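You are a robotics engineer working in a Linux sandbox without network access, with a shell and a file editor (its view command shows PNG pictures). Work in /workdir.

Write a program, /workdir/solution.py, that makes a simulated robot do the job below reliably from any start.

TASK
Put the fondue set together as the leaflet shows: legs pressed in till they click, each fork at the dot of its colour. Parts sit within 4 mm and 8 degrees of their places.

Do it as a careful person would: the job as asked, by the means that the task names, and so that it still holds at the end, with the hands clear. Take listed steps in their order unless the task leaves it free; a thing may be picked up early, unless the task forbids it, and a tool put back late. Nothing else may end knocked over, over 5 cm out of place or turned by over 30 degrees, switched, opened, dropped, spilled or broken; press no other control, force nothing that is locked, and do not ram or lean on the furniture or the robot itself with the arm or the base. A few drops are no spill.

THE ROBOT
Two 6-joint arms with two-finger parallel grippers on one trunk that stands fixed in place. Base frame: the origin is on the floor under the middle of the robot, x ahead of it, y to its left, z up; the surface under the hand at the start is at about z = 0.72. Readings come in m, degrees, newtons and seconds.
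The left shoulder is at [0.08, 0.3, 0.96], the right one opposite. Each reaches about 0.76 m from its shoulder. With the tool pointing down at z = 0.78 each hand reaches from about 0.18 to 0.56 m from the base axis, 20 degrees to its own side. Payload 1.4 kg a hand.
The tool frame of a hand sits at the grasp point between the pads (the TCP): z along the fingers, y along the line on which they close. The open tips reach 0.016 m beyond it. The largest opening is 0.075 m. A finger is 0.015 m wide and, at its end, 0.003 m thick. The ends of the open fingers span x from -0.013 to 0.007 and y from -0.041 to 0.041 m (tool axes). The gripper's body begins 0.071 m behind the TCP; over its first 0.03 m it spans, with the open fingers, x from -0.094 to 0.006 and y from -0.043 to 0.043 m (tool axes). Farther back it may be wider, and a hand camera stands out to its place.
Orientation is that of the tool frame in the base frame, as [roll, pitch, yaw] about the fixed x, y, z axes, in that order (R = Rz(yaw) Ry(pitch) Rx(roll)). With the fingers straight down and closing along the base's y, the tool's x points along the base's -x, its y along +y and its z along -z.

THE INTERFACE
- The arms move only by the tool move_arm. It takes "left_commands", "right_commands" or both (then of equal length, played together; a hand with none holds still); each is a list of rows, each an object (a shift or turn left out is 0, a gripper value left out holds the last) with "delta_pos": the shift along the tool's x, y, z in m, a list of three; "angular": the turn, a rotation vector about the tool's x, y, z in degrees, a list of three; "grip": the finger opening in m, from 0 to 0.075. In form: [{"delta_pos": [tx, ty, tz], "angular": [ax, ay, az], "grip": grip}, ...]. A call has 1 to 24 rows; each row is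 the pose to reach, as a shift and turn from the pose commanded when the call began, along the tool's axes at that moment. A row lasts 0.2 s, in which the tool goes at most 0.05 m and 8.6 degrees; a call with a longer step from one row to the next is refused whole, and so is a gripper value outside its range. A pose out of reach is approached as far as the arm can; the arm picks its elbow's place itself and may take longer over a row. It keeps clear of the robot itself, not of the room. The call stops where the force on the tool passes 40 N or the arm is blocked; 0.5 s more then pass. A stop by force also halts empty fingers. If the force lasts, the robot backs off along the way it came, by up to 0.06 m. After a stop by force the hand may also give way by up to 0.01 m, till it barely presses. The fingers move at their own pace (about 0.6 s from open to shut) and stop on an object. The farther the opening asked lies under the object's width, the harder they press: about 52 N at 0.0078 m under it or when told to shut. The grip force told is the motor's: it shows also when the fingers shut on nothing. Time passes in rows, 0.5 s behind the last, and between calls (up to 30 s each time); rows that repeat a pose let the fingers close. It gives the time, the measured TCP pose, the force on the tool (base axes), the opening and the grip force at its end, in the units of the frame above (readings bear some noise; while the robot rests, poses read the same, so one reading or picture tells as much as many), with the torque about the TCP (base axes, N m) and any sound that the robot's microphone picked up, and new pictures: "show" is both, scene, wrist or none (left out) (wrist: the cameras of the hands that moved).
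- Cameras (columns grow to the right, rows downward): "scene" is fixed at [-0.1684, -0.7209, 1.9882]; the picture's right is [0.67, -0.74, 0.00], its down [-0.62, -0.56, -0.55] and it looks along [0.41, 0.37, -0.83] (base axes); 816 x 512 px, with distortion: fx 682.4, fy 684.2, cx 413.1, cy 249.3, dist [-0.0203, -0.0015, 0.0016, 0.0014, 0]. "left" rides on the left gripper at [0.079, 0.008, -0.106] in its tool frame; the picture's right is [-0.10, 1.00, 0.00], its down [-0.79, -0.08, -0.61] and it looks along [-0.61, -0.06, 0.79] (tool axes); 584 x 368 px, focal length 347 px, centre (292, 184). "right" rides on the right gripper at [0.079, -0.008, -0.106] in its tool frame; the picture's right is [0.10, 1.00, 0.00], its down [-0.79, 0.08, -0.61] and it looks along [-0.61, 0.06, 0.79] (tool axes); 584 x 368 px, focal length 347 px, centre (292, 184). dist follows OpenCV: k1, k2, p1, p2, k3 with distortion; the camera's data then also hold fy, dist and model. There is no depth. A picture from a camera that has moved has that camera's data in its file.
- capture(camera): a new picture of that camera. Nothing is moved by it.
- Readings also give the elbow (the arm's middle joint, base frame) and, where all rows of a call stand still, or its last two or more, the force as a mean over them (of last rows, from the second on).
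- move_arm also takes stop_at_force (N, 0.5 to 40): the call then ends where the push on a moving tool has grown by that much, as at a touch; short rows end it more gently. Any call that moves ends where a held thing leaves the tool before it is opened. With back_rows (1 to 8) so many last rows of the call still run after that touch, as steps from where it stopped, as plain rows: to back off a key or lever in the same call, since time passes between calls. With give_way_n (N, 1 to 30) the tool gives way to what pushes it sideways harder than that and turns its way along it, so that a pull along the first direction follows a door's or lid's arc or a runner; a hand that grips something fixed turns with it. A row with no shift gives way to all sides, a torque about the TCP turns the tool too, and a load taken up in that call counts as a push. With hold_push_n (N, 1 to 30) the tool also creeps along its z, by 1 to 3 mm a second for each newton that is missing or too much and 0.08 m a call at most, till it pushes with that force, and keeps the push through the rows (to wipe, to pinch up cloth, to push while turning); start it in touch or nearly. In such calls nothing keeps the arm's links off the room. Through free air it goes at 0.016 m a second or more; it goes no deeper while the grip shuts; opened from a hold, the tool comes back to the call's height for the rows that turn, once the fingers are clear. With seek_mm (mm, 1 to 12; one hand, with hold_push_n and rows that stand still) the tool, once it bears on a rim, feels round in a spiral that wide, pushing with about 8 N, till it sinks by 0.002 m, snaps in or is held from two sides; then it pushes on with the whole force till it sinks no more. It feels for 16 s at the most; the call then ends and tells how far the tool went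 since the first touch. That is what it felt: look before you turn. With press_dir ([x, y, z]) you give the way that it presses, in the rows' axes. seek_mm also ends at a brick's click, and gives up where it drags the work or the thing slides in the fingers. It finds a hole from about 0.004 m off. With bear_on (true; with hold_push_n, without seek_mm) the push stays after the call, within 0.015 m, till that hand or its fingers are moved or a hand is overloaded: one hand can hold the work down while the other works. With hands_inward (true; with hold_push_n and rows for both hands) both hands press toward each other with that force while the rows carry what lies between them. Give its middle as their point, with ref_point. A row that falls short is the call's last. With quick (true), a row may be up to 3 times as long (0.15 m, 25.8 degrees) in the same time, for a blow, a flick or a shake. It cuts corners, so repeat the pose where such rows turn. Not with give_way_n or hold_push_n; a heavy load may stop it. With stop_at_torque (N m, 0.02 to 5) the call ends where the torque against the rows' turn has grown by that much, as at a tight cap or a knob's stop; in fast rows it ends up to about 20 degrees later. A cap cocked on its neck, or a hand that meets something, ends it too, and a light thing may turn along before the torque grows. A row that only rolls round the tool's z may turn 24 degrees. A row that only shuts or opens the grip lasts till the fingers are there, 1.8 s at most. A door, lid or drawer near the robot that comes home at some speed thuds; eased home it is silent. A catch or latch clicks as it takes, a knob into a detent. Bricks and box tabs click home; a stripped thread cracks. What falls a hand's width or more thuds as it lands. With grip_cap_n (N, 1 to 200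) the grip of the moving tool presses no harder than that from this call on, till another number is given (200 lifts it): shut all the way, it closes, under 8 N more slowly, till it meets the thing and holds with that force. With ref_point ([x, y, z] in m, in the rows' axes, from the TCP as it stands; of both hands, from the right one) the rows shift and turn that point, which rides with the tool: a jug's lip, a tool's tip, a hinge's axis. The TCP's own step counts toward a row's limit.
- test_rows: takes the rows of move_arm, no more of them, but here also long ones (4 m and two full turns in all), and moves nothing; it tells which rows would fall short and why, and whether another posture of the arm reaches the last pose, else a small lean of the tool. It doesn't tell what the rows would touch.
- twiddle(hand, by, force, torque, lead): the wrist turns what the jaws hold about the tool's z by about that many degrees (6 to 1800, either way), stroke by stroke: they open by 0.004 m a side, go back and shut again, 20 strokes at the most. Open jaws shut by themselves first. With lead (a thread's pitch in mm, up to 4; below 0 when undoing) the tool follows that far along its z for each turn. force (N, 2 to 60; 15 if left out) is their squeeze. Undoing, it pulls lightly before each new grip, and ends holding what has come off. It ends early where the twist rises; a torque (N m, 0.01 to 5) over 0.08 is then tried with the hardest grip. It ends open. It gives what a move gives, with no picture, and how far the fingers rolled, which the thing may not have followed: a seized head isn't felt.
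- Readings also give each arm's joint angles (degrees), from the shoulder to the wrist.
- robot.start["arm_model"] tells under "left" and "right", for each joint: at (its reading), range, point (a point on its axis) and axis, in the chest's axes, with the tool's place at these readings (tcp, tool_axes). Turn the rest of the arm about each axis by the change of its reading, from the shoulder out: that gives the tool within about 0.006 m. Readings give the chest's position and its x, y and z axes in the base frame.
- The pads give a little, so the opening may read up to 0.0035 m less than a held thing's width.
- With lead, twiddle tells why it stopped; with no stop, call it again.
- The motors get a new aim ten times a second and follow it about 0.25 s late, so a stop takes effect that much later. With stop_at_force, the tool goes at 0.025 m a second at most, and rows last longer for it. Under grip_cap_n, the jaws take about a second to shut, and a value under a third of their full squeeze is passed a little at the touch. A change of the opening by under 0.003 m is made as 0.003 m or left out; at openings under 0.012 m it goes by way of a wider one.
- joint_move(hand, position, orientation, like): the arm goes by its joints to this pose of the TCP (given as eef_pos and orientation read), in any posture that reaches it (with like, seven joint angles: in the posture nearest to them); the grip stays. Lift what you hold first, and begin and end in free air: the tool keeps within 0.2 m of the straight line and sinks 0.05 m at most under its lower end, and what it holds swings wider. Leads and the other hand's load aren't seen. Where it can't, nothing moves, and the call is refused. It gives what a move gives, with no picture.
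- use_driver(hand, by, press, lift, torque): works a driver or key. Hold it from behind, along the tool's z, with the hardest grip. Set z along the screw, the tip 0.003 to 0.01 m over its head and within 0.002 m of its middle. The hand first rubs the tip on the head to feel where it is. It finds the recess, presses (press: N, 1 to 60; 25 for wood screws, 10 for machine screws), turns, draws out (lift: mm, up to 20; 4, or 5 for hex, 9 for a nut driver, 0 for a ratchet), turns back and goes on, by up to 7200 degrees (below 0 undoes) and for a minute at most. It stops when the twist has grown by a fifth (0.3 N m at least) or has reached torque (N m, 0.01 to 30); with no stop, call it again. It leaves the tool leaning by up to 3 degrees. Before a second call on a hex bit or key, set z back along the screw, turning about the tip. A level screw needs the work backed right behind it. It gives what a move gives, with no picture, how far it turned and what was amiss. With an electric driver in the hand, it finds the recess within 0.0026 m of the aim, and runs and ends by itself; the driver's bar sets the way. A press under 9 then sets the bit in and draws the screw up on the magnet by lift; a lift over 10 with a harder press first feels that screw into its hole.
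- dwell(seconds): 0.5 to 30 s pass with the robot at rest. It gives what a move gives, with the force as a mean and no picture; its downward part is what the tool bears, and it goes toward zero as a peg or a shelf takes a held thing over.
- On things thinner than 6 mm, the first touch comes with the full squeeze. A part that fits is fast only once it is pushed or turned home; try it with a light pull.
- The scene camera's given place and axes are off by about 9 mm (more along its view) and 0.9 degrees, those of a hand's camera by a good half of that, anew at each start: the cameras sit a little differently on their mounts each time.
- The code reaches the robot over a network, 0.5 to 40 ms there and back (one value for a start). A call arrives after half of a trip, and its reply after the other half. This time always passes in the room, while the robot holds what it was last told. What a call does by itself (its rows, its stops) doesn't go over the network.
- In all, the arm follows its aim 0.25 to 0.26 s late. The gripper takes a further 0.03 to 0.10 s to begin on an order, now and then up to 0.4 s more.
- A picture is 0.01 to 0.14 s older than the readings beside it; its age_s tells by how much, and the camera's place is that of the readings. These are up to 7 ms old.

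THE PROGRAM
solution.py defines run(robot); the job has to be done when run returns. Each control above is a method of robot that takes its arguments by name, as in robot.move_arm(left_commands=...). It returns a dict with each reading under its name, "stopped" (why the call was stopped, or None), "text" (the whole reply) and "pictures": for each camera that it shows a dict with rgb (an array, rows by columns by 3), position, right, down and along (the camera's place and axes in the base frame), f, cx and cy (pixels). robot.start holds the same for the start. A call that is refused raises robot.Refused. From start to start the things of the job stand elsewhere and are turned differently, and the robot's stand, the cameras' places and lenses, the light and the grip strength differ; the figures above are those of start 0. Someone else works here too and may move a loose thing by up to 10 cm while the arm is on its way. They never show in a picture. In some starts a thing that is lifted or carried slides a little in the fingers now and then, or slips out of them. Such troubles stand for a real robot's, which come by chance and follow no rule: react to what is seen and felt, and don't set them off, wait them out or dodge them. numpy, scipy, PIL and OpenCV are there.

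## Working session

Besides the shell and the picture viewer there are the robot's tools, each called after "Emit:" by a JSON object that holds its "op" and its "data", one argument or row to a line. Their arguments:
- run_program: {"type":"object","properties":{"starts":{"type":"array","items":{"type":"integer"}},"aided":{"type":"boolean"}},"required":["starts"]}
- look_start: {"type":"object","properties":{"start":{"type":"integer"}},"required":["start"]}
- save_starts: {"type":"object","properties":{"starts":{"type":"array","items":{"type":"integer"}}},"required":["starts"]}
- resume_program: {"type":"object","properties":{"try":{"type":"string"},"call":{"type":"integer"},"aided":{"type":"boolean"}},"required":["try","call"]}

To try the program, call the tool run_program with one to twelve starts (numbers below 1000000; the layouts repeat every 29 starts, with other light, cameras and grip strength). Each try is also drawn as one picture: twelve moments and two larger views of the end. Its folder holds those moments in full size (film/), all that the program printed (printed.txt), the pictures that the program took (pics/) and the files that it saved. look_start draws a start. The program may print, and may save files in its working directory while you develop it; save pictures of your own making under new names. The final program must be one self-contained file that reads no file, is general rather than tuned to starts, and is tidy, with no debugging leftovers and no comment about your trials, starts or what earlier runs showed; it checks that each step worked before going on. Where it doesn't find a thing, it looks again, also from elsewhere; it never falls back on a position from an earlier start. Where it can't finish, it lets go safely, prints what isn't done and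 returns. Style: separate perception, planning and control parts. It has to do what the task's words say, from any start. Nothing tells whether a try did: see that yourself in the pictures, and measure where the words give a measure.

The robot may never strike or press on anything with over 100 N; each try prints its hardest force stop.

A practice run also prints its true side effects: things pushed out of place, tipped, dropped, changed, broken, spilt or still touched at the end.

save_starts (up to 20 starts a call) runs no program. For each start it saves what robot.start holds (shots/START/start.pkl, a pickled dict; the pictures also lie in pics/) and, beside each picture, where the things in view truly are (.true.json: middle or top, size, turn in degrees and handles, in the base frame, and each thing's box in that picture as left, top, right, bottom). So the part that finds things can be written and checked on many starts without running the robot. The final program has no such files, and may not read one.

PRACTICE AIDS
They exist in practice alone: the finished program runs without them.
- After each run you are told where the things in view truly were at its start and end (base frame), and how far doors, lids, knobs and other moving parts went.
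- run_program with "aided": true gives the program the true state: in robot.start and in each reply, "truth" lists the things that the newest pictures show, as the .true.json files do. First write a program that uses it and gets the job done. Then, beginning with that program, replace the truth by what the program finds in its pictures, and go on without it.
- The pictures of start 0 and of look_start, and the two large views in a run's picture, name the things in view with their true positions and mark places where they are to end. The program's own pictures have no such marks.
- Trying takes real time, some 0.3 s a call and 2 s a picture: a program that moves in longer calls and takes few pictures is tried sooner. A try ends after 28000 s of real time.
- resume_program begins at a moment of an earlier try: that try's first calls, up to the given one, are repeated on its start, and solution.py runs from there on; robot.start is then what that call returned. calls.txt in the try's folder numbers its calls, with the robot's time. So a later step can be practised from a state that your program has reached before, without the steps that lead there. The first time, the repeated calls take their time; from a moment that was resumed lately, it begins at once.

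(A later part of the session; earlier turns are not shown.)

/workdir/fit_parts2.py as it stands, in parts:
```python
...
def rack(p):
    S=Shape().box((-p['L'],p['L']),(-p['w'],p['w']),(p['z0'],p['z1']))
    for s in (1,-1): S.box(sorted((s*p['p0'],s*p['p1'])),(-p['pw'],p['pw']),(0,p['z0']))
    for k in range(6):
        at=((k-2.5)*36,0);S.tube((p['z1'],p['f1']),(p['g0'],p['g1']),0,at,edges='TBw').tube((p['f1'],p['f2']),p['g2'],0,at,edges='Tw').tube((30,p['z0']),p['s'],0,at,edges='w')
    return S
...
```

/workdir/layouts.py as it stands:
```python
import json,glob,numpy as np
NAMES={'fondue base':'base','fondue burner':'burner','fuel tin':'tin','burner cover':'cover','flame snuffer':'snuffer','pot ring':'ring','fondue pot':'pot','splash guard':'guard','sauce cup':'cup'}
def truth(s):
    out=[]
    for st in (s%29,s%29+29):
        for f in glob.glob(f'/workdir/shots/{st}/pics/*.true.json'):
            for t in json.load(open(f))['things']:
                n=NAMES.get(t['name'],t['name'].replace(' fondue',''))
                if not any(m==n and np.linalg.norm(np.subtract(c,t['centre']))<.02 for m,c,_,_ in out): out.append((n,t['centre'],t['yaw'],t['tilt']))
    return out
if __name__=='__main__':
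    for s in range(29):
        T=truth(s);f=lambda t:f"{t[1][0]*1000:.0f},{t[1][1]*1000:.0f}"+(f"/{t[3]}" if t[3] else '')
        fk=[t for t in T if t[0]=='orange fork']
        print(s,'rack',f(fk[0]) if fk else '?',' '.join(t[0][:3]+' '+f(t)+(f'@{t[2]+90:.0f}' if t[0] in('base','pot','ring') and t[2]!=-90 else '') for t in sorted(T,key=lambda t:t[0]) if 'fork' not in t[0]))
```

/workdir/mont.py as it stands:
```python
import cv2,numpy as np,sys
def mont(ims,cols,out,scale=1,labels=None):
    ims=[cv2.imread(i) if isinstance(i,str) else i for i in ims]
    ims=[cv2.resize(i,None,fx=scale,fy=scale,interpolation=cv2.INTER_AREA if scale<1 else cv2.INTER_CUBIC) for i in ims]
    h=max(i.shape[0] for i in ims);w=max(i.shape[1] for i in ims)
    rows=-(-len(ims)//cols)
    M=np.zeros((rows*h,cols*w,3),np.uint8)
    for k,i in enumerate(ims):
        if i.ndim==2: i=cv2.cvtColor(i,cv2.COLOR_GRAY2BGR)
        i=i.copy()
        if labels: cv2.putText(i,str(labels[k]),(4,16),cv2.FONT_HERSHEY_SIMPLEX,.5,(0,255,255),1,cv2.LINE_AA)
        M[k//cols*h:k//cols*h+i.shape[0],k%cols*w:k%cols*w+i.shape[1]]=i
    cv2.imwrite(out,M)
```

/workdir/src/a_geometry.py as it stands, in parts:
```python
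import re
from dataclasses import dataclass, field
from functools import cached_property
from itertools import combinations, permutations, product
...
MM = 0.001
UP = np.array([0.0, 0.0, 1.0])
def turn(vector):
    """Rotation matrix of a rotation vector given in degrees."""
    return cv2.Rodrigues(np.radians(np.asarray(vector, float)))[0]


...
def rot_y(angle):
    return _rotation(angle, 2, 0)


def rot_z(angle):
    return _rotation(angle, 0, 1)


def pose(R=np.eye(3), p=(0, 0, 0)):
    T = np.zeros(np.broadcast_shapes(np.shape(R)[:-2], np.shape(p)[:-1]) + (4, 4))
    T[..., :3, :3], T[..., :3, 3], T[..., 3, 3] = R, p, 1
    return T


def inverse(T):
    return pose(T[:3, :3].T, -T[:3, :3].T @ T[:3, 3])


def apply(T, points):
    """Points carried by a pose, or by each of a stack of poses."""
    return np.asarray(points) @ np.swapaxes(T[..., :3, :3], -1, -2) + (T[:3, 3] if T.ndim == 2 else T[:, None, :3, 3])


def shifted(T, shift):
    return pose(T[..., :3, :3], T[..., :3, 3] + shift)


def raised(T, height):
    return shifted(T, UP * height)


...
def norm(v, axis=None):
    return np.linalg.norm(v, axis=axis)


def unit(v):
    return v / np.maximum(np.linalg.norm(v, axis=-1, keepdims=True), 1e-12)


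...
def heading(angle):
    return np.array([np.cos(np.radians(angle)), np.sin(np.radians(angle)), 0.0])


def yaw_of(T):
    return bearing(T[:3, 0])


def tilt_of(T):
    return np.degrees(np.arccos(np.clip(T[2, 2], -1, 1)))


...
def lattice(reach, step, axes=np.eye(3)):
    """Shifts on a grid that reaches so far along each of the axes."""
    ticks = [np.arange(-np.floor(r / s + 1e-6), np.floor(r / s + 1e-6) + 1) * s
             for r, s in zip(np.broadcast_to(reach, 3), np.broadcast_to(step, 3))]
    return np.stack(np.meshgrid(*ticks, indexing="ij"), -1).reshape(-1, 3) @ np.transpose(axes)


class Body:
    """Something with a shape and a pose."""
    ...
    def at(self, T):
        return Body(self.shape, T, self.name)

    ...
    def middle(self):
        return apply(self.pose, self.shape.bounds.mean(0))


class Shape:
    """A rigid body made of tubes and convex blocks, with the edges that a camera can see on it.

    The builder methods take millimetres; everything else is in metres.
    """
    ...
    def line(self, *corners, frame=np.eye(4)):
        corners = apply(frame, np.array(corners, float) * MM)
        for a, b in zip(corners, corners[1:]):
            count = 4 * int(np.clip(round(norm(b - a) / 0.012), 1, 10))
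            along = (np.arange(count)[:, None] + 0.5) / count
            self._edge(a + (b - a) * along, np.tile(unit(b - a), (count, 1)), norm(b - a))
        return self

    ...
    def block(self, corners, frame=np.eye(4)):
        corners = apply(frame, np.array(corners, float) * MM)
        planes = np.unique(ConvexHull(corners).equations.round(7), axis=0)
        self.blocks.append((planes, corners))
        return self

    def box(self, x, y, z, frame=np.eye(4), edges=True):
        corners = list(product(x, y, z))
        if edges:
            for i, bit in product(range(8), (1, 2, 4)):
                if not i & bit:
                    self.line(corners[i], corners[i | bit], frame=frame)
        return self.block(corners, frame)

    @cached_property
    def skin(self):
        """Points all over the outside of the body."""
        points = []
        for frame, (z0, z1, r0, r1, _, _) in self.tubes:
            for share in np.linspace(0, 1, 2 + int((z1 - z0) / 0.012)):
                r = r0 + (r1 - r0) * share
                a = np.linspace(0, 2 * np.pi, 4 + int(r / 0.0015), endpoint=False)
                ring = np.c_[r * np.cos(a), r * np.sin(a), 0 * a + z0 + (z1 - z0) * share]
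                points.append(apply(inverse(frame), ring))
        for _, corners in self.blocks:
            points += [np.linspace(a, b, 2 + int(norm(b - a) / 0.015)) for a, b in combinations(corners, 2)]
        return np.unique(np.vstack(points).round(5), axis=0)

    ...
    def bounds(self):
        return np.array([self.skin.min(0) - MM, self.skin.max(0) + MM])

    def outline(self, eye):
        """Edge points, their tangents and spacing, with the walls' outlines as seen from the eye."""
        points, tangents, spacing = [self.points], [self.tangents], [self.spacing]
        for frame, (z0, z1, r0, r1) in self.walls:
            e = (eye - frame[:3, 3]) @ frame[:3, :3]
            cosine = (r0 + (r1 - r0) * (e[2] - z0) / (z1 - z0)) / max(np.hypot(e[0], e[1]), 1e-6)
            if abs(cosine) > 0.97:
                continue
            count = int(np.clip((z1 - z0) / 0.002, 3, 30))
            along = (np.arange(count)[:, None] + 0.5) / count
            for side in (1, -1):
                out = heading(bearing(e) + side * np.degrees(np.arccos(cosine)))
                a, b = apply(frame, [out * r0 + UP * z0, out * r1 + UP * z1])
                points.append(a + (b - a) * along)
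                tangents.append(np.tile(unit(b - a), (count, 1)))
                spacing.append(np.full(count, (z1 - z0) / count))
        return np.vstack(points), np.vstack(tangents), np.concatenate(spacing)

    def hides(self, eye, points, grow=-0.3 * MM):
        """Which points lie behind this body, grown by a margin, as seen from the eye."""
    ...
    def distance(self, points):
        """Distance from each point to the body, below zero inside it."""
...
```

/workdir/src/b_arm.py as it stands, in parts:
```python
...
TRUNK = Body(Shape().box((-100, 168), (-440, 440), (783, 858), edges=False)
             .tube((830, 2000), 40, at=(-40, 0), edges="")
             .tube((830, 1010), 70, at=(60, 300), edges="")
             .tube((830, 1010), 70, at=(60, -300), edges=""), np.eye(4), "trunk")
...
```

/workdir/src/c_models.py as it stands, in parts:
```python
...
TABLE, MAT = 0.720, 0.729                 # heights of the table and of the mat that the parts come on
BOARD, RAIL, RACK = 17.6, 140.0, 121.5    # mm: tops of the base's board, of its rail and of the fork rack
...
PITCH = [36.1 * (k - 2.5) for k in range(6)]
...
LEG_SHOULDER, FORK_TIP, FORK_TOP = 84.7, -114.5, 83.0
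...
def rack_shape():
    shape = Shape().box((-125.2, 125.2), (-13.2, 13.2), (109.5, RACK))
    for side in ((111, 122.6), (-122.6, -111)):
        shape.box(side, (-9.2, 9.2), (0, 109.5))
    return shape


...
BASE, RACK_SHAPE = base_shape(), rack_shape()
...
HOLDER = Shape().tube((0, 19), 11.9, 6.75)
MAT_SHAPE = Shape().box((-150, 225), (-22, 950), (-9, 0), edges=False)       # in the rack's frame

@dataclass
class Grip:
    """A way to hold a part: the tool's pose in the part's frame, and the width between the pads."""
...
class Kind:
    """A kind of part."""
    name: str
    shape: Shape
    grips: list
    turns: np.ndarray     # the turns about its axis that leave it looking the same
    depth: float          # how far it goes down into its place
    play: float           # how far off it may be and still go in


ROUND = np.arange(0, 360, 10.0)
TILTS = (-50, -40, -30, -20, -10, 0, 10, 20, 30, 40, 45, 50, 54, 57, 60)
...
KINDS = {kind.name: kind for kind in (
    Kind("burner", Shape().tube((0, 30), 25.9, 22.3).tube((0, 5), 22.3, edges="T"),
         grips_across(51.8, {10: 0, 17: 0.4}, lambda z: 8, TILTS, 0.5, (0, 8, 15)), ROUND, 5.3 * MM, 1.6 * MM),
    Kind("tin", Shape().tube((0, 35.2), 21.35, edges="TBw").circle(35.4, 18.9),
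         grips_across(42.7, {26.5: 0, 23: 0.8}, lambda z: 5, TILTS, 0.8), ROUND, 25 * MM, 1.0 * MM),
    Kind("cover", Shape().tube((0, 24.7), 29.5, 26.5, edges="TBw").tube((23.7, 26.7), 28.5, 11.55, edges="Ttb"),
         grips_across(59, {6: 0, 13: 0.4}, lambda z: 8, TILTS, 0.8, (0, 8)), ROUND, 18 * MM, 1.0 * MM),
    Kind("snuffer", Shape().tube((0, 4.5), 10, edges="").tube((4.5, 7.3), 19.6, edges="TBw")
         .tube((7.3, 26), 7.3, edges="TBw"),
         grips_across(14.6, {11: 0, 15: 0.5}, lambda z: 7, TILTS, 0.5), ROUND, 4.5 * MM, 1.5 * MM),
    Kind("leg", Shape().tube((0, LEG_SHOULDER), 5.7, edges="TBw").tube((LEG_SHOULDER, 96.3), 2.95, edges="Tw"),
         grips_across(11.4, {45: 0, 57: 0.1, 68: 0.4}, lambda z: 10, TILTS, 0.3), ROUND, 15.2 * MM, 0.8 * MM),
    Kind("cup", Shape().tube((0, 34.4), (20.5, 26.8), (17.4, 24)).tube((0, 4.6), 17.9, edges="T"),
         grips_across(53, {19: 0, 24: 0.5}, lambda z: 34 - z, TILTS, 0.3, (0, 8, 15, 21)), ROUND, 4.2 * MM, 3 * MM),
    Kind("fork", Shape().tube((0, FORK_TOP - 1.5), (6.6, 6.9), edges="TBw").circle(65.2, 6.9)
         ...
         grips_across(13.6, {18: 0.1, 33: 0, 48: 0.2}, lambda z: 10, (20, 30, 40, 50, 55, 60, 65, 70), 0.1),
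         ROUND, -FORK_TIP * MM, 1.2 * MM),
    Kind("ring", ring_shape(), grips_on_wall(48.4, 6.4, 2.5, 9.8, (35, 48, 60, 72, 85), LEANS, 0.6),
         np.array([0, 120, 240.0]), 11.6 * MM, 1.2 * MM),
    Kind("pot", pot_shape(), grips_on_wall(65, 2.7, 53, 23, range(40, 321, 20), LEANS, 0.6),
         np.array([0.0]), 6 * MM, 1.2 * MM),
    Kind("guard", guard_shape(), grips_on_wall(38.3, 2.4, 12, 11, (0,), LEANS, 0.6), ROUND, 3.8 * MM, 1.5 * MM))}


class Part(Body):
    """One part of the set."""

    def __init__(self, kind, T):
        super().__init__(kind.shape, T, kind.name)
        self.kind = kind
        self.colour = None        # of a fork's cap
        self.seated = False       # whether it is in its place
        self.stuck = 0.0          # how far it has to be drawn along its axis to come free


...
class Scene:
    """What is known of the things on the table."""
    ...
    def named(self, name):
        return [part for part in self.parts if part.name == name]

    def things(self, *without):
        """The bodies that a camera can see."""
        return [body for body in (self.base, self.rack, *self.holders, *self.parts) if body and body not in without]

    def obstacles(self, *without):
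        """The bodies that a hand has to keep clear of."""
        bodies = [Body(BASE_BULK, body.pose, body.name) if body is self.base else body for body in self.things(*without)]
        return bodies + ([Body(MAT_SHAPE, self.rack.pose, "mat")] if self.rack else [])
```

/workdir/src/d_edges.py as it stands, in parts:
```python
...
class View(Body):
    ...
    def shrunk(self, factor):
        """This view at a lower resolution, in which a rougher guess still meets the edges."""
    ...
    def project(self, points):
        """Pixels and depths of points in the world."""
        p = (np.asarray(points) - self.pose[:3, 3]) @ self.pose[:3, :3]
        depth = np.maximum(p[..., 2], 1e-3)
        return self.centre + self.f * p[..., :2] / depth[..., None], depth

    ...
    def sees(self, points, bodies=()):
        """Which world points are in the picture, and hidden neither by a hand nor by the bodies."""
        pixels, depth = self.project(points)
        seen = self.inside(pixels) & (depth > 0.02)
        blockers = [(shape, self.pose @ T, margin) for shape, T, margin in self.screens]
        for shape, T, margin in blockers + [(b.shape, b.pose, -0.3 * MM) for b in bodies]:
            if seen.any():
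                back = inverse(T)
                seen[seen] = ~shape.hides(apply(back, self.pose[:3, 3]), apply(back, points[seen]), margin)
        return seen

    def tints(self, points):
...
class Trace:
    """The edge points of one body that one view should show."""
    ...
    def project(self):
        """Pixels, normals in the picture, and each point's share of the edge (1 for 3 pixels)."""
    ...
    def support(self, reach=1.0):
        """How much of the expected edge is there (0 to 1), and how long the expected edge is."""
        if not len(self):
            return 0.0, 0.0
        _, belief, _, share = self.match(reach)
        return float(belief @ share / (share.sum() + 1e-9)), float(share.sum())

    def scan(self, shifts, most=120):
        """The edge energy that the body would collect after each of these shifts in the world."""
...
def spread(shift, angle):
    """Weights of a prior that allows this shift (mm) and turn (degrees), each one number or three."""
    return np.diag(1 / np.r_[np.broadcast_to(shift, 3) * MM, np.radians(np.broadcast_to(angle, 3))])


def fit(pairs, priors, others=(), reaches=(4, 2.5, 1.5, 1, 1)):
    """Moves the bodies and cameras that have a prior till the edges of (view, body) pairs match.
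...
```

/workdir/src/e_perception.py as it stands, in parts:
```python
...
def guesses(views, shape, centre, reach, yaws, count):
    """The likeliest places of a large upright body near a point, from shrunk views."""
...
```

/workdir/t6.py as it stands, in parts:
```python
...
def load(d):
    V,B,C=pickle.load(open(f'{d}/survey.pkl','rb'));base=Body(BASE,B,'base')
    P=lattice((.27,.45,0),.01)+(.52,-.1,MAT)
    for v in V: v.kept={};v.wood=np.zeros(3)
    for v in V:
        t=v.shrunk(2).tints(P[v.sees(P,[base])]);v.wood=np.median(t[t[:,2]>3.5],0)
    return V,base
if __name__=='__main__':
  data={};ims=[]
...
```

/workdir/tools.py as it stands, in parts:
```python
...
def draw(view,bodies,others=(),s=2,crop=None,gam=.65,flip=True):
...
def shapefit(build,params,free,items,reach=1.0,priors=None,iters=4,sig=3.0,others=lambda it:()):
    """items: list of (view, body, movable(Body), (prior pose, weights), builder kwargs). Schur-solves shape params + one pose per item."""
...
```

View /workdir/v/a.png

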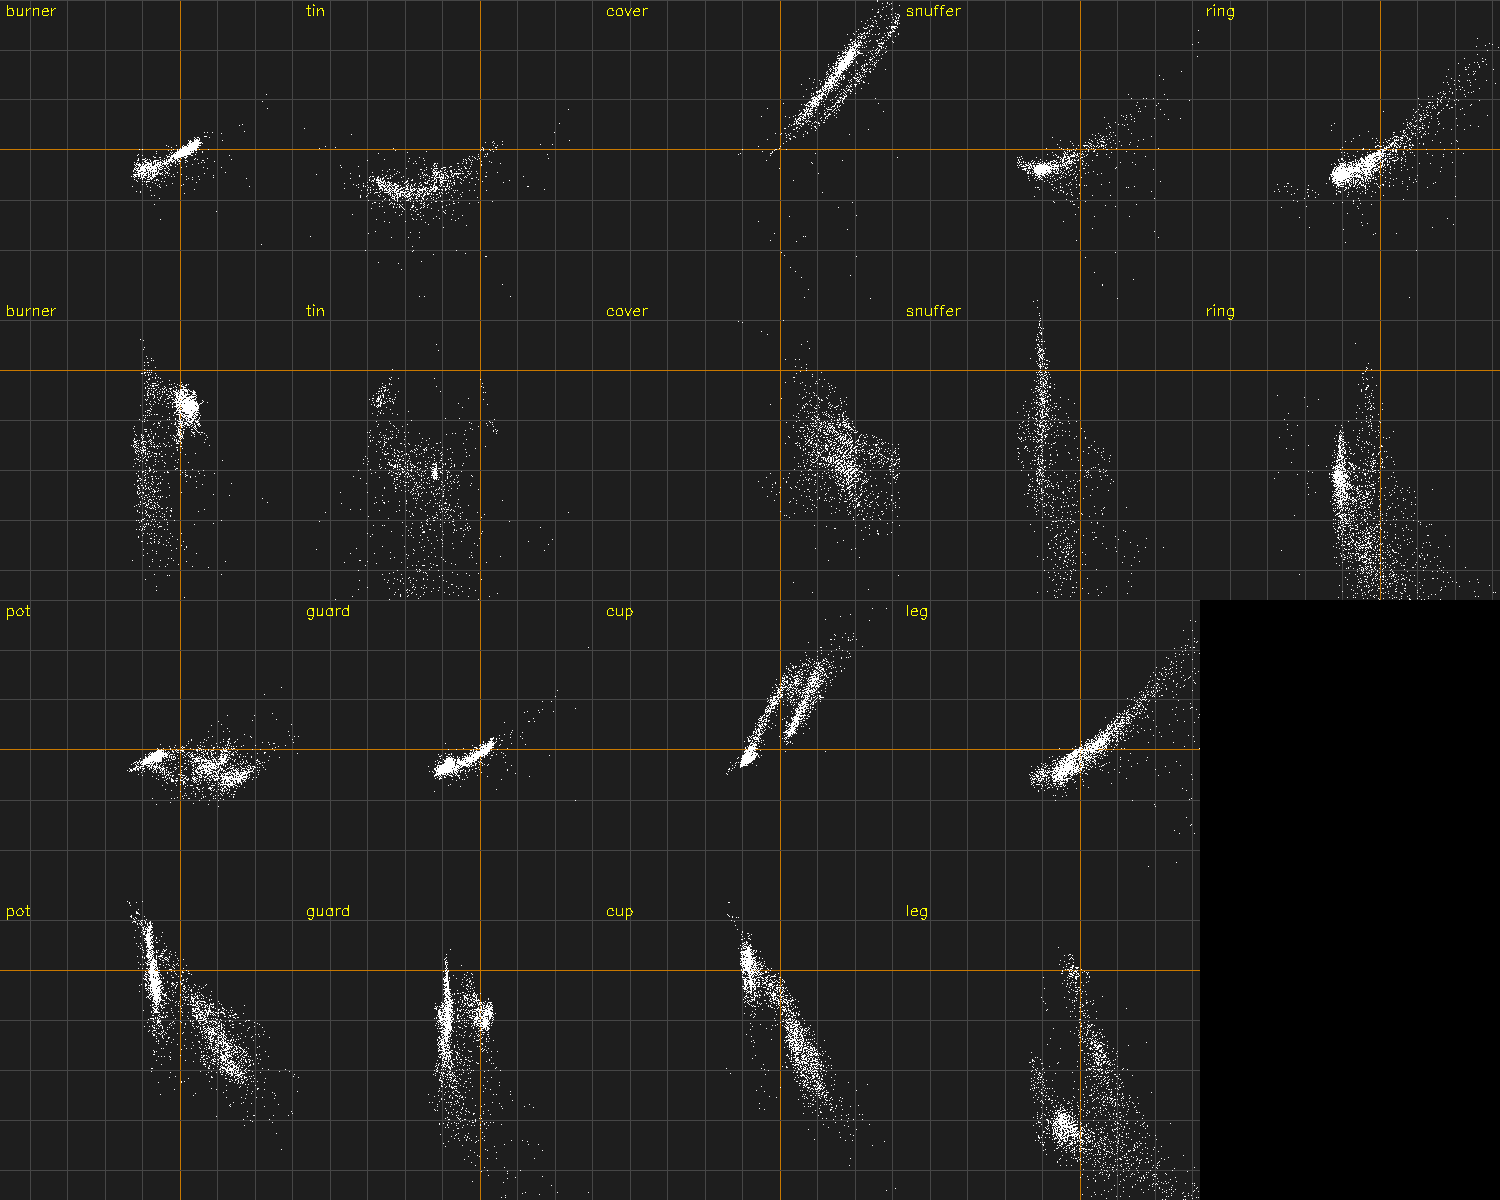

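```bash
cd /workdir; python3 - <<'E'
p='src/a_geometry.py';s=open(p).read()
s=s.replace("import re\n","import re\nfrom copy import copy\n")
s=s.replace('''        return apply(self.pose, self.shape.bounds.mean(0))

''','''        return apply(self.pose, self.shape.bounds.mean(0))

    @property
    def skin(self):
        return apply(self.pose, self.shape.skin)

''')
s=s.replace('''    def outline(self, eye):''','''    @cached_property
    def radius(self):
        """The radius of a ball round the body's middle that holds it."""
        return norm(self.skin - self.bounds.mean(0), axis=1).max() + MM

    def outline(self, eye):''')
s=s.replace('''    @cached_property
    def skin(self):''','''    def joined(self, shape, frame):
        """Adds another shape at a pose."""
        self.tubes += [(back @ inverse(frame), sizes) for back, sizes in shape.tubes]
        self.walls += [(frame @ centred, sizes) for centred, sizes in shape.walls]
        self.points = np.vstack([self.points, apply(frame, shape.points)])
        self.tangents = np.vstack([self.tangents, shape.tangents @ frame[:3, :3].T])
        self.spacing = np.r_[self.spacing, shape.spacing]
        for _, corners in shape.blocks:
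            self.block(corners / MM, frame)
        return self

    @cached_property
    def skin(self):''')
open(p,'w').write(s)

p='src/d_edges.py';s=open(p).read()
s=s.replace('''        blockers = [(shape, self.pose @ T, margin) for shape, T, margin in self.screens]
        for shape, T, margin in blockers + [(b.shape, b.pose, -0.3 * MM) for b in bodies]:
            if seen.any():
                back = inverse(T)
                seen[seen] = ~shape.hides(apply(back, self.pose[:3, 3]), apply(back, points[seen]), margin)
        return seen
''','''        blockers = [(Body(shape, self.pose @ T), margin) for shape, T, margin in self.screens]
        rays = unit(points - self.place)
        for body, margin in blockers + [(body, -0.3 * MM) for body in bodies]:
            middle, radius = body.middle - self.place, body.shape.radius + 2 * MM
            near = seen & (rays @ middle > (np.sqrt(middle @ middle - radius ** 2) if norm(middle) > radius else -np.inf))
            if near.any():
                back = inverse(body.pose)
                seen[near] = ~body.shape.hides(apply(back, self.place), apply(back, points[near]), margin)
        return seen
''')
open(p,'w').write(s)

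p='src/c_models.py';s=open(p).read()
s=s.replace('''    play: float           # how far off it may be and still go in
''','''    play: float           # how far off it may be and still go in
    colours: dict         # the least share that each of its colours has in a picture of it
    count: int = 1
''')
s=s.replace("ROUND, 5.3 * MM, 1.6 * MM),",'ROUND, 5.3 * MM, 1.6 * MM,\n         {"grey": 0.06}),')
s=s.replace("ROUND, 25 * MM, 1.0 * MM),",'ROUND, 25 * MM, 1.0 * MM, {"blue": 0.12}),')
s=s.replace("ROUND, 18 * MM, 1.0 * MM),",'ROUND, 18 * MM, 1.0 * MM, {"brass": 0.4}),')
s=s.replace("ROUND, 4.5 * MM, 1.5 * MM),",'ROUND, 4.5 * MM, 1.5 * MM, {"grey": 0.25}),')
s=s.replace("ROUND, 15.2 * MM, 0.8 * MM),",'ROUND, 15.2 * MM, 0.8 * MM,\n         {"black": 0.4}, 3),')
s=s.replace("ROUND, 4.2 * MM, 3 * MM),",'ROUND, 4.2 * MM, 3 * MM,\n         {"green": 0.1, "grey": 0}, 4),')
s=s.replace("ROUND, -FORK_TIP * MM, 1.2 * MM),",'ROUND, -FORK_TIP * MM, 1.2 * MM, {"orange": 0.15}, 6),')
s=s.replace("11.6 * MM, 1.2 * MM),",'11.6 * MM, 1.2 * MM, {"black": 0.3}),')
s=s.replace("np.array([0.0]), 6 * MM, 1.2 * MM),",'np.array([0.0]), 6 * MM, 1.2 * MM, {"grey": 0.1, "orange": 0.05}),')
s=s.replace("ROUND, 3.8 * MM, 1.5 * MM))}",'ROUND, 3.8 * MM, 1.5 * MM,\n         {"grey": 0.25}))}')
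s=s.replace('''class Part(Body):''','''FORKS_IN_RACK = [pose(p=(x * MM, 0, RACK * MM)) for x in PITCH]
HOLDERS_IN_ROW = [pose(p=(0, y * MM, 0)) for y in (-50, 0, 50)]
FULL_RACK, FULL_HOLDERS = rack_shape(), Shape()
for _frame in FORKS_IN_RACK:
    FULL_RACK.joined(KINDS["fork"].shape, _frame)
for _frame in HOLDERS_IN_ROW:
    FULL_HOLDERS.joined(HOLDER, _frame).joined(KINDS["leg"].shape, _frame)


class Part(Body):''')
s=s.replace('''    def obstacles(self, *without):''','''    def missing(self):
        """The kinds of which not all parts have been found."""
        return [kind for kind in KINDS.values() if len(self.named(kind.name)) < kind.count]

    def ground(self, points):
        """The height of the table, the mat or the board at each of these points."""
        heights = np.full(len(points), TABLE)
        for body, shape, top in ((self.rack, MAT_SHAPE, MAT), (self.base, BASE, MAT + BOARD * MM)):
            if body:
                local = apply(inverse(body.pose), points)[:, :2]
                heights[((local > shape.bounds[0, :2]) & (local < shape.bounds[1, :2])).all(1)] = top
        return heights

    def obstacles(self, *without):''')
open(p,'w').write(s)

p='src/e_perception.py';s=open(p).read()
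s+='''

def colours(tints):
    """Which of these tints count as each colour."""
    warm, green, light = tints.T
    return {"blue": warm < -0.8, "grey": (warm > -0.8) & (warm < -0.27), "black": light < -0.8,
            "green": (green > 0.07 + 0.25 * np.maximum(warm, 0)) & (warm < 0.65),
            "brass": (warm > 0.35) & (green > 0.12), "orange": (warm > 0.2) & (green < 0.01)}


def has_its_colours(views, part, others):
    inner = part.middle + 0.93 * (part.skin - part.middle)
    tints = np.vstack([view.tints(inner[view.sees(inner, others)]) for view in views])
    found = colours(tints)
    return len(tints) > 20 and all(found[name].mean() >= share for name, share in part.kind.colours.items())


def best_views(views, body, others, count):
    """The views that show the most of a body, the nearer ones counting more."""
    points = body.skin[::max(1, len(body.shape.skin) // 25)]
    worth = np.array([view.sees(points, others).mean() ** 2 / norm(view.place - body.middle) for view in views])
    return [views[k] for k in np.argsort(-worth)[:count] if worth[k] > 0.15 * worth.max()]


def fit_loosely(views, body, prior, others):
    """Fits a body to views whose poses are each a little off. Returns its support, and the views as moved."""
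    views = [copy(view) for view in views]
    fit([(view, body) for view in views],
        {body: (body.pose, prior), **{view: (view.pose, spread(1.5, 0.25)) for view in views}}, others)
    share, length = support(views, body, others)
    return share * min(1.0, length / 60), views


def likeliest(views, body, poses, shifts, others):
    """The best of these poses of a body, each after the best of the shifts."""
    best = -np.inf, body.pose
    for T in poses:
        traces = [trace for trace in (Trace(view, body.at(T), others) for view in views) if len(trace) > 5]
        if traces:
            scores = sum(trace.scan(shifts, 60) for trace in traces) / np.sqrt(sum(t.project()[2].sum() for t in traces) + 20)
            if scores.max() > best[0]:
                best = scores.max(), shifted(T, shifts[scores.argmax()])
    return best[1]


def find_rack(views, scene):
    """Adds the rack with its forks and the holders with their legs to the scene, if the views show them."""
    found = []
    for shape, centre, reach in ((FULL_RACK, (0.39, -0.54, MAT), (0.09, 0.09)), (FULL_HOLDERS, (0.186, 0.804, 0), (0, 0))):
        body = Body(shape, pose(p=centre) if not found else found[0] @ pose(p=centre))
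        near, best = best_views(views, body, [scene.base], 8), (0.45, None)
        for body.pose in guesses(near, shape, body.place, reach, yaw_of(body.pose) + np.arange(-12, 13, 3), 3):
            share = fit_loosely(best_views(near, body, [scene.base], 6), body, spread(5, (0.3, 0.3, 3)), [scene.base])[0]
            best = max(best, (share, body.pose), key=lambda b: b[0])
        if best[1] is None:
            return
        found.append(pose(rot_z(yaw_of(best[1])), (*best[1][:2, 3], MAT)))
    scene.rack = Body(RACK_SHAPE, found[0], "rack")
    scene.holders = [Body(HOLDER, found[1] @ T, "holder") for T in HOLDERS_IN_ROW]
    scene.parts += [Part(KINDS["fork"], scene.rack.pose @ T, -FORK_TIP * MM) for T in FORKS_IN_RACK]
    scene.parts += [Part(KINDS["leg"], holder.pose, HOLDER.bounds[1, 2]) for holder in scene.holders]


class ColourMap:
    """For each cell of the table, the share of the views that see each colour just above it."""

    CELL = 0.005

    def __init__(self, views, scene):
        xs, ys = np.arange(0.13, 0.86, self.CELL), np.arange(-0.74, 0.46, self.CELL)
        self.cells = np.stack(np.meshgrid(xs, ys, [0.0], indexing="ij"), -1)[:, :, 0]
        points = self.cells.reshape(-1, 3)
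        points[:, 2] = scene.ground(points)
        points, total = points + UP * 0.012, np.zeros(len(points))
        shares = {name: np.zeros(len(points)) for name in colours(np.zeros((0, 3)))}
        for view in views:
            seen = view.sees(points, scene.things())
            weight = (0.3 / norm(points[seen] - view.place, axis=1)) ** 2
            total[seen] += weight
            for name, found in colours(view.shrunk(2).tints(points[seen])).items():
                shares[name][seen] += weight * found
        self.shares = {name: (share / (total + 0.1)).reshape(len(xs), -1) for name, share in shares.items()}

    def spots(self, kind, attitudes):
        """Places where a patch of a kind's size and colours stands out, the clearest first."""
        share = sum(self.shares[name] for name in kind.colours).astype(np.float32)
        half = int(kind.shape.radius / self.CELL) + 4
        under = lattice((half * self.CELL, half * self.CELL, 0), self.CELL) - UP * 0.3
        scores = np.zeros_like(share)
        for R in attitudes:
            back = inverse(pose(R, -R @ kind.shape.bounds.mean(0)))
            patch = kind.shape.hides(apply(back, UP * 50), apply(back, under)).reshape(2 * half + 1, -1).astype(np.float32)
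            around = cv2.dilate(patch, np.ones((7, 7))) - cv2.dilate(patch, np.ones((3, 3)))
            scores = np.maximum(scores, cv2.filter2D(share, -1, patch / patch.sum() - around / around.sum()))
        peaks = (scores >= cv2.dilate(scores, np.ones((7, 7)))) & (scores > 0.09)
        return self.cells[peaks][np.argsort(-scores[peaks])]


def attitudes(kind, fallen):
    """The ways in which a part may stand, or lie once it has fallen over."""
    if fallen:
        return [rot_z(yaw) @ rot_y(90) for yaw in range(0, 360, 15)] + [rot_y(180)]
    if len(kind.turns) < len(ROUND):
        return list(rot_z(np.arange(0, 360 / len(kind.turns), 10)))
    return [np.eye(3)] + [turn(heading(yaw) * tilt) for tilt in (14, 27) for yaw in range(0, 360, 60)]


def recognise(views, scene, kind, spot, ways):
    """The part of this kind that the views show at a spot, with its support; None if there is none."""
    poses = []
    for R in ways:
        points = (kind.shape.skin - kind.shape.bounds.mean(0)) @ R.T
        poses.append(pose(R, spot - R @ kind.shape.bounds.mean(0) - UP * points[:, 2].min()))
    part, others = Part(kind, poses[0]), scene.things()
    views = best_views(views, part, others, 5)
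    if not views:
        return 0, None
    part.pose = likeliest([view.shrunk(2) for view in views[:4]], part, poses,
                          lattice((0.018, 0.018, 0.005), (0.003, 0.003, 0.005)), others)
    share, views = fit_loosely(views, part, spread(5, 12), others)
    hover = (part.skin[:, 2] - scene.ground(part.skin)).min()
    clash = min(body.shape.distance(apply(inverse(body.pose), part.skin)).min() for body in others)
    if share > 0.55 and abs(hover) < 0.012 and clash > -0.006 and has_its_colours(views, part, others):
        part.pose = raised(part.pose, -hover)
        return share, part
    return 0, None


def find_parts(views, scene, fallen=False):
    """Adds to the scene the missing parts that the views show."""
    colour_map = ColourMap(views, scene)
    for name in ("pot", "guard", "ring", "cover", "tin", "cup", "burner", "snuffer", "leg", "fork"):
        kind = KINDS[name]
        if kind not in scene.missing() or (name in ("leg", "fork") and not fallen):
            continue
        ways, wanted, found = attitudes(kind, fallen), kind.count - len(scene.named(name)), []
        taken = scene.parts + [Body(kind.shape, pose())]
        spots = [spot for spot in colour_map.spots(kind, ways if fallen or name in ("ring", "pot") else ways[:1])
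                 if all(norm((spot - part.middle)[:2]) > 0.025 for part in taken)]
        for spot in spots[:wanted + 6]:
            if sum(share > 0.68 for share, _ in found) < wanted:
                share, part = recognise(views, scene, kind, spot, ways)
                if part and all(norm(part.middle - rival.middle) > 0.02 for _, rival in found):
                    found.append((share, part))
        scene.parts += [part for _, part in sorted(found, key=lambda f: -f[0])[:wanted]]
'''
open(p,'w').write(s)
p='src/c_models.py';s=open(p).read()
s=s.replace("    def __init__(self, kind, T):","    def __init__(self, kind, T, stuck=0.0):").replace("self.stuck = 0.0          #","self.stuck = stuck        #")
s=s.replace("@dataclass\nclass Kind:","@dataclass(eq=False)\nclass Kind:")
open(p,'w').write(s)
E
cat > t8.py <<'E'
from t6 import *
from layouts import truth
def report(scene,s):
    T=truth(s);b=[t for t in T if t[0]=='base'][0];G=pose(rot_z(b[2]+90),(*b[1][:2],MAT))@inverse(scene.base.pose) if s%29!=23 else np.eye(4)
    out=[]
    for p in scene.parts:
        if p.name in('leg','fork'): continue
        c=apply(G,p.middle);ts=[t for t in T if t[0]==p.name]
        t=min(ts,key=lambda t:norm(c-t[1])) if ts else None
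        out.append(f"{p.name}:{norm((c-t[1])[:2])*1000:.0f}/{tilt_of(p.pose)-t[3]:.0f}" if t else p.name+'?')
    return ' '.join(out)+' MISSING '+str([k.name for k in scene.missing()])
if __name__=='__main__':
  for d in sys.argv[1:]:
    s=int(d.split('start')[1]);V,base=load(d);sc=Scene();sc.base=base
    for v in V:
        if len(v.screens)<3: v.screens.append((TRUNK.shape,inverse(v.pose),0))
    t=time.time();find_rack(V,sc);t1=time.time()
    print(s,'rack',sc.rack and (sc.rack.place,yaw_of(sc.rack.pose),apply(inverse(sc.rack.pose),sc.holders[1].place)*1000),round(t1-t))
    find_parts(V,sc);print(round(time.time()-t1),report(sc,s))
    pickle.dump(sc,open(d+'/scene.pkl','wb'))
E
python3 t8.py runs/009_start{1,19} & python3 t8.py runs/009_start{23,12}; wait
```

```text
23 rack (array([ 0.451, -0.539,  0.729]), np.float64(0.5794512238343779), array([191.28 , 803.814,   0.   ])) 10
11 pot:46/0 guard:6/1 ring:6/1 cover:5/1 tin:6/1 cup:4/1 cup:6/1 cup:4/2 cup:12/2 snuffer:7/2 MISSING ['burner']
12 rack (array([ 0.344, -0.539,  0.729]), np.float64(1.0982556138556732), array([190.214, 805.301,   0.   ])) 5
8 pot:5/0 guard:5/1 ring:3/1 cover:1/1 tin:8/1 cup:2/1 cup:1/-1 cup:4/1 cup:4/2 burner:4/1 snuffer:3/-0 MISSING []
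1 rack (array([ 0.334, -0.602,  0.729]), np.float64(-1.477104359992283), array([189.906, 804.041,   0.   ])) 12
14 pot:4/0 guard:7/1 ring:2/0 tin:3/1 cup:3/1 cup:1/1 cup:5/1 cup:7/2 snuffer:578/43 MISSING ['burner', 'cover']
19 rack (array([ 0.422, -0.535,  0.729]), np.float64(-0.6413485558375586), array([187.69 , 803.579,   0.   ])) 9
13 pot:7/0 guard:5/1 ring:21/1 cover:1/1 tin:9/5 cup:3/0 cup:5/1 cup:4/1 cup:2/-2 burner:126/30 snuffer:1/5 MISSING []
```

```bash
cd /workdir; cat > t9.py <<'E'
from t8 import *
import e_perception as P
d=sys.argv[1];s=int(d.split('start')[1]);V,base=load(d);sc=pickle.load(open(d+'/scene.pkl','rb'))
for v in V:
    if len(v.screens)<3: v.screens.append((TRUNK.shape,inverse(v.pose),0))
for p in sc.parts: p.kind=KINDS[p.name]
sc.parts=[p for p in sc.parts if p.name not in sys.argv[2:]]
fl=P.fit_loosely;ims=[]
def f(views,body,prior,others):
    r=fl(views,body,prior,others);inner=body.middle+.93*(body.skin-body.middle);c=colours(np.vstack([v.tints(inner[v.sees(inner,others)]) for v in r[1]]))
    print(body.name,(body.middle*1000).round(),round(tilt_of(body.pose)),round(r[0],2),round(support(r[1],body,others)[1]),'hover',round((body.skin[:,2]-sc.ground(body.skin)).min()*1000),{k:round(float(c[k].mean()),2) for k in body.kind.colours})
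    ims.append(draw(r[1][0],[body],others,2,(160,160)))
    return r
P.fit_loosely=f
find_parts(V,sc);mont(ims,9,f'v/a{s}.png')
E
python3 t9.py runs/009_start1 burner cover snuffer > o1.txt & (python3 t9.py runs/009_start19 burner; python3 t9.py runs/009_start23 burner) ; wait; cat o1.txt; python3 -c "
from mont import *
mont(['v/a1.png','v/a19.png','v/a23.png'],1,'v/a.png')"
```

```text
burner [ 726. -579.  740.] 48 0.32 391 hover -10 {'grey': 0.83}
burner [ 712. -405.  727.] 4 0.25 460 hover -10 {'grey': 0.37}
burner [ 529. -419.  748.] 6 0.39 398 hover 1 {'grey': 0.21}
burner [ 739. -217.  740.] 30 0.69 128 hover -6 {'grey': 0.82}
burner [ 785. -466.  736.] 31 0.44 211 hover -10 {'grey': 0.97}
burner [ 836. -113.  750.] 23 0.33 401 hover 7 {'grey': 0.71}
burner [604. 429. 748.] 32 0.2 293 hover -4 {'grey': 0.9}
burner [ 554. -396.  751.] 24 0.27 519 hover -2 {'grey': 0.72}
burner [ 553. -418.  744.] 5 0.44 370 hover -2 {'grey': 0.24}
burner [ 805. -231.  736.] 27 0.45 304 hover -9 {'grey': 0.44}
burner [523. 431. 746.] 30 0.4 116 hover -5 {'grey': 0.77}
cover [ 582. -412.  743.] 45 0.5 816 hover -11 {'brass': 0.84}
cover [362. -59. 749.] 13 0.4 617 hover -17 {'brass': 0.28}
cover [279. -59. 748.] 13 0.41 680 hover -18 {'brass': 0.25}
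cover [ 364. -286.  736.] 8 0.52 493 hover -27 {'brass': 0.52}
cover [ 265. -284.  759.] 34 0.46 639 hover -15 {'brass': 0.14}
cover [ 365. -174.  747.] 0 0.61 743 hover -13 {'brass': 0.47}
cover [693. 119. 747.] 26 0.35 578 hover 2 {'brass': 0.14}
burner [ 656. -554.  745.] 44 0.31 402 hover -4 {'grey': 0.92}
burner [ 445. -481.  745.] 5 0.43 422 hover -1 {'grey': 0.28}
burner [ 696. -199.  751.] 33 0.37 497 hover 5 {'grey': 0.61}
burner [ 447. -461.  749.] 10 0.36 481 hover 0 {'grey': 0.53}
burner [ 676. -384.  746.] 46 0.29 603 hover -3 {'grey': 0.88}
burner [ 677. -254.  737.] 6 0.28 402 hover -1 {'grey': 0.48}
burner [ 599. -252.  736.] 11 0.78 339 hover -3 {'grey': 0.16}
snuffer [ 447. -434.  741.] 34 0.42 239 hover -6 {'grey': 0.2}
snuffer [ 412. -471.  739.] 36 0.54 245 hover -8 {'grey': 0.4}
snuffer [ 703. -186.  728.] 43 0.62 195 hover -11 {'grey': 0.37}
snuffer [ 652. -539.  726.] 36 0.55 155 hover -12 {'grey': 0.59}
snuffer [ 693. -332.  742.] 30 0.53 247 hover 5 {'grey': 0.17}
snuffer [ 483. -547.  734.] 25 0.55 142 hover -11 {'grey': 0.05}
snuffer [ 677. -373.  727.] 37 0.53 251 hover -11 {'grey': 0.61}
```

View /workdir/v/a.png

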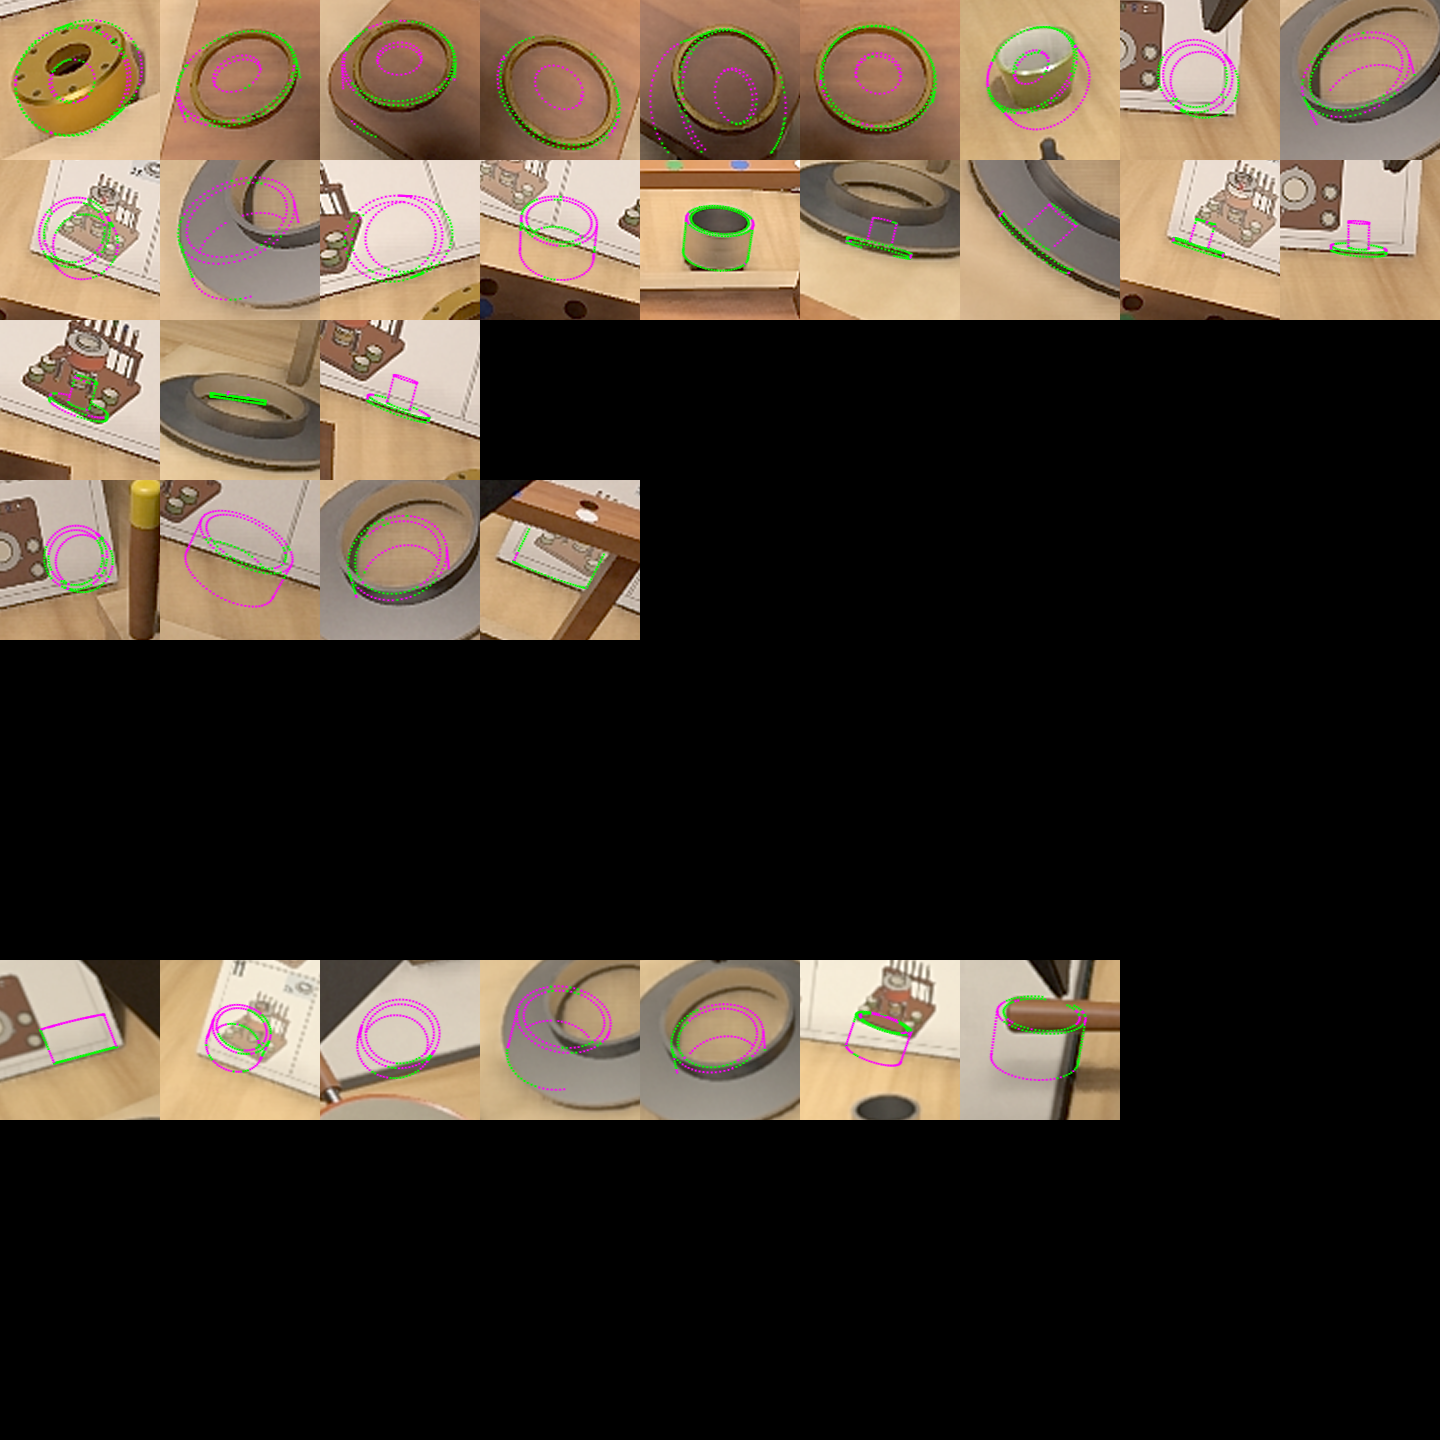

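```bash
cd /workdir; cat > fit_leaf.py <<'E'
from t8 import *
def leaf(p):
    w,h=p['w'],p['h'];F=pose(rot_y(p['lean']))
    return Shape().line((0,-w,0),(0,w,0),(0,w,h),(0,-w,h),(0,-w,0),frame=F).box((0,3),(-w,w),(0,h),F,edges=False)
def mat(p):
    return Shape().line((p['x0'],p['y0'],0),(p['x1'],p['y0'],0),(p['x1'],p['y1'],0),(p['x0'],p['y1'],0),(p['x0'],p['y0'],0)).box((p['x0']+3,p['x1']-3),(p['y0']+3,p['y1']-3),(-9,-1),edges=False)
d='runs/009_start19';V,base=load(d);sc=pickle.load(open(d+'/scene.pkl','rb'))
for v in V:
    if len(v.screens)<3: v.screens.append((TRUNK.shape,inverse(v.pose),0))
best=(0,)
for lean in (15,25,35,45):
  for h in (270,297,320):
    P=dict(w=215,h=h,lean=lean);b=Body(leaf(P),pose(rot_z(-3),(.695,-.365,TABLE)))
    vs=[v.shrunk(3) for v in V]
    for yaw in (-6,-4,-2,0):
        b.pose=pose(rot_z(yaw),(.695,-.365,TABLE));sh=lattice((.02,.02,0),.004)
        s_=sum(t.scan(sh) for t in (Trace(v,b,[base]) for v in vs) if len(t)>5)
        if s_.max()>best[0]: best=(s_.max(),P,shifted(b.pose,sh[s_.argmax()]))
print(best);P=best[1];b=Body(leaf(P),best[2])
for r in (6,4,3,2,1.5):
    print(shapefit(leaf,P,list(P),[(v,b,b,(best[2],spread((20,20,.1),(.01,.01,5))),{}) for v in V],r,sig=20,others=lambda v:sc.things()))
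print(b.place,yaw_of(b.pose))
M=dict(x0=-180,x1=222,y0=-20,y1=915);m=Body(mat(M),sc.rack.pose)
for r in (10,8,6,4,3,2,1.5):
    print(shapefit(mat,M,list(M),[(v,m,m,(sc.rack.pose,spread(.01,(.01,.01,2))),{}) for v in V],r,sig=20,others=lambda v:sc.things()))
print(yaw_of(m.pose))
mont([draw(V[k],[b,m],sc.things(),1) for k in (0,1,8,13,16,17,20,22,24)],3,'v/a.png')
E
python3 fit_leaf.py
```

```text
(np.float64(215.08663736971863), {'w': 215, 'h': 297, 'lean': 25}, array([[ 0.999,  0.035,  0.   ,  0.715],
       [-0.035,  0.999,  0.   , -0.385],
       [ 0.   ,  0.   ,  1.   ,  0.72 ],
       [ 0.   ,  0.   ,  0.   ,  1.   ]]))
w=213.00(0.58) h=299.15(1.12) lean=27.29(0.36)
w=213.96(0.41) h=301.11(0.86) lean=28.06(0.25)
w=214.13(0.33) h=301.81(0.71) lean=28.23(0.20)
w=213.94(0.25) h=303.46(0.62) lean=28.47(0.16)
w=213.95(0.21) h=303.41(0.55) lean=28.44(0.13)
[ 0.721 -0.395  0.72 ] -3.155332058918504
x0=-166.46(0.91) x1=211.51(1.04) y0=-25.03(0.94) y1=935.81(0.86)
x0=-164.10(0.70) x1=212.46(0.85) y0=-24.69(0.77) y1=936.02(0.70)
x0=-163.58(0.55) x1=216.53(0.68) y0=-23.09(0.60) y1=935.68(0.55)
x0=-163.52(0.39) x1=220.75(0.50) y0=-22.04(0.43) y1=935.38(0.40)
x0=-163.85(0.32) x1=221.26(0.41) y0=-21.58(0.35) y1=935.34(0.32)
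x0=-163.98(0.25) x1=221.40(0.31) y0=-21.09(0.28) y1=935.55(0.25)
x0=-164.01(0.22) x1=221.38(0.27) y0=-20.46(0.25) y1=935.70(0.22)
-0.6968903190765564
```

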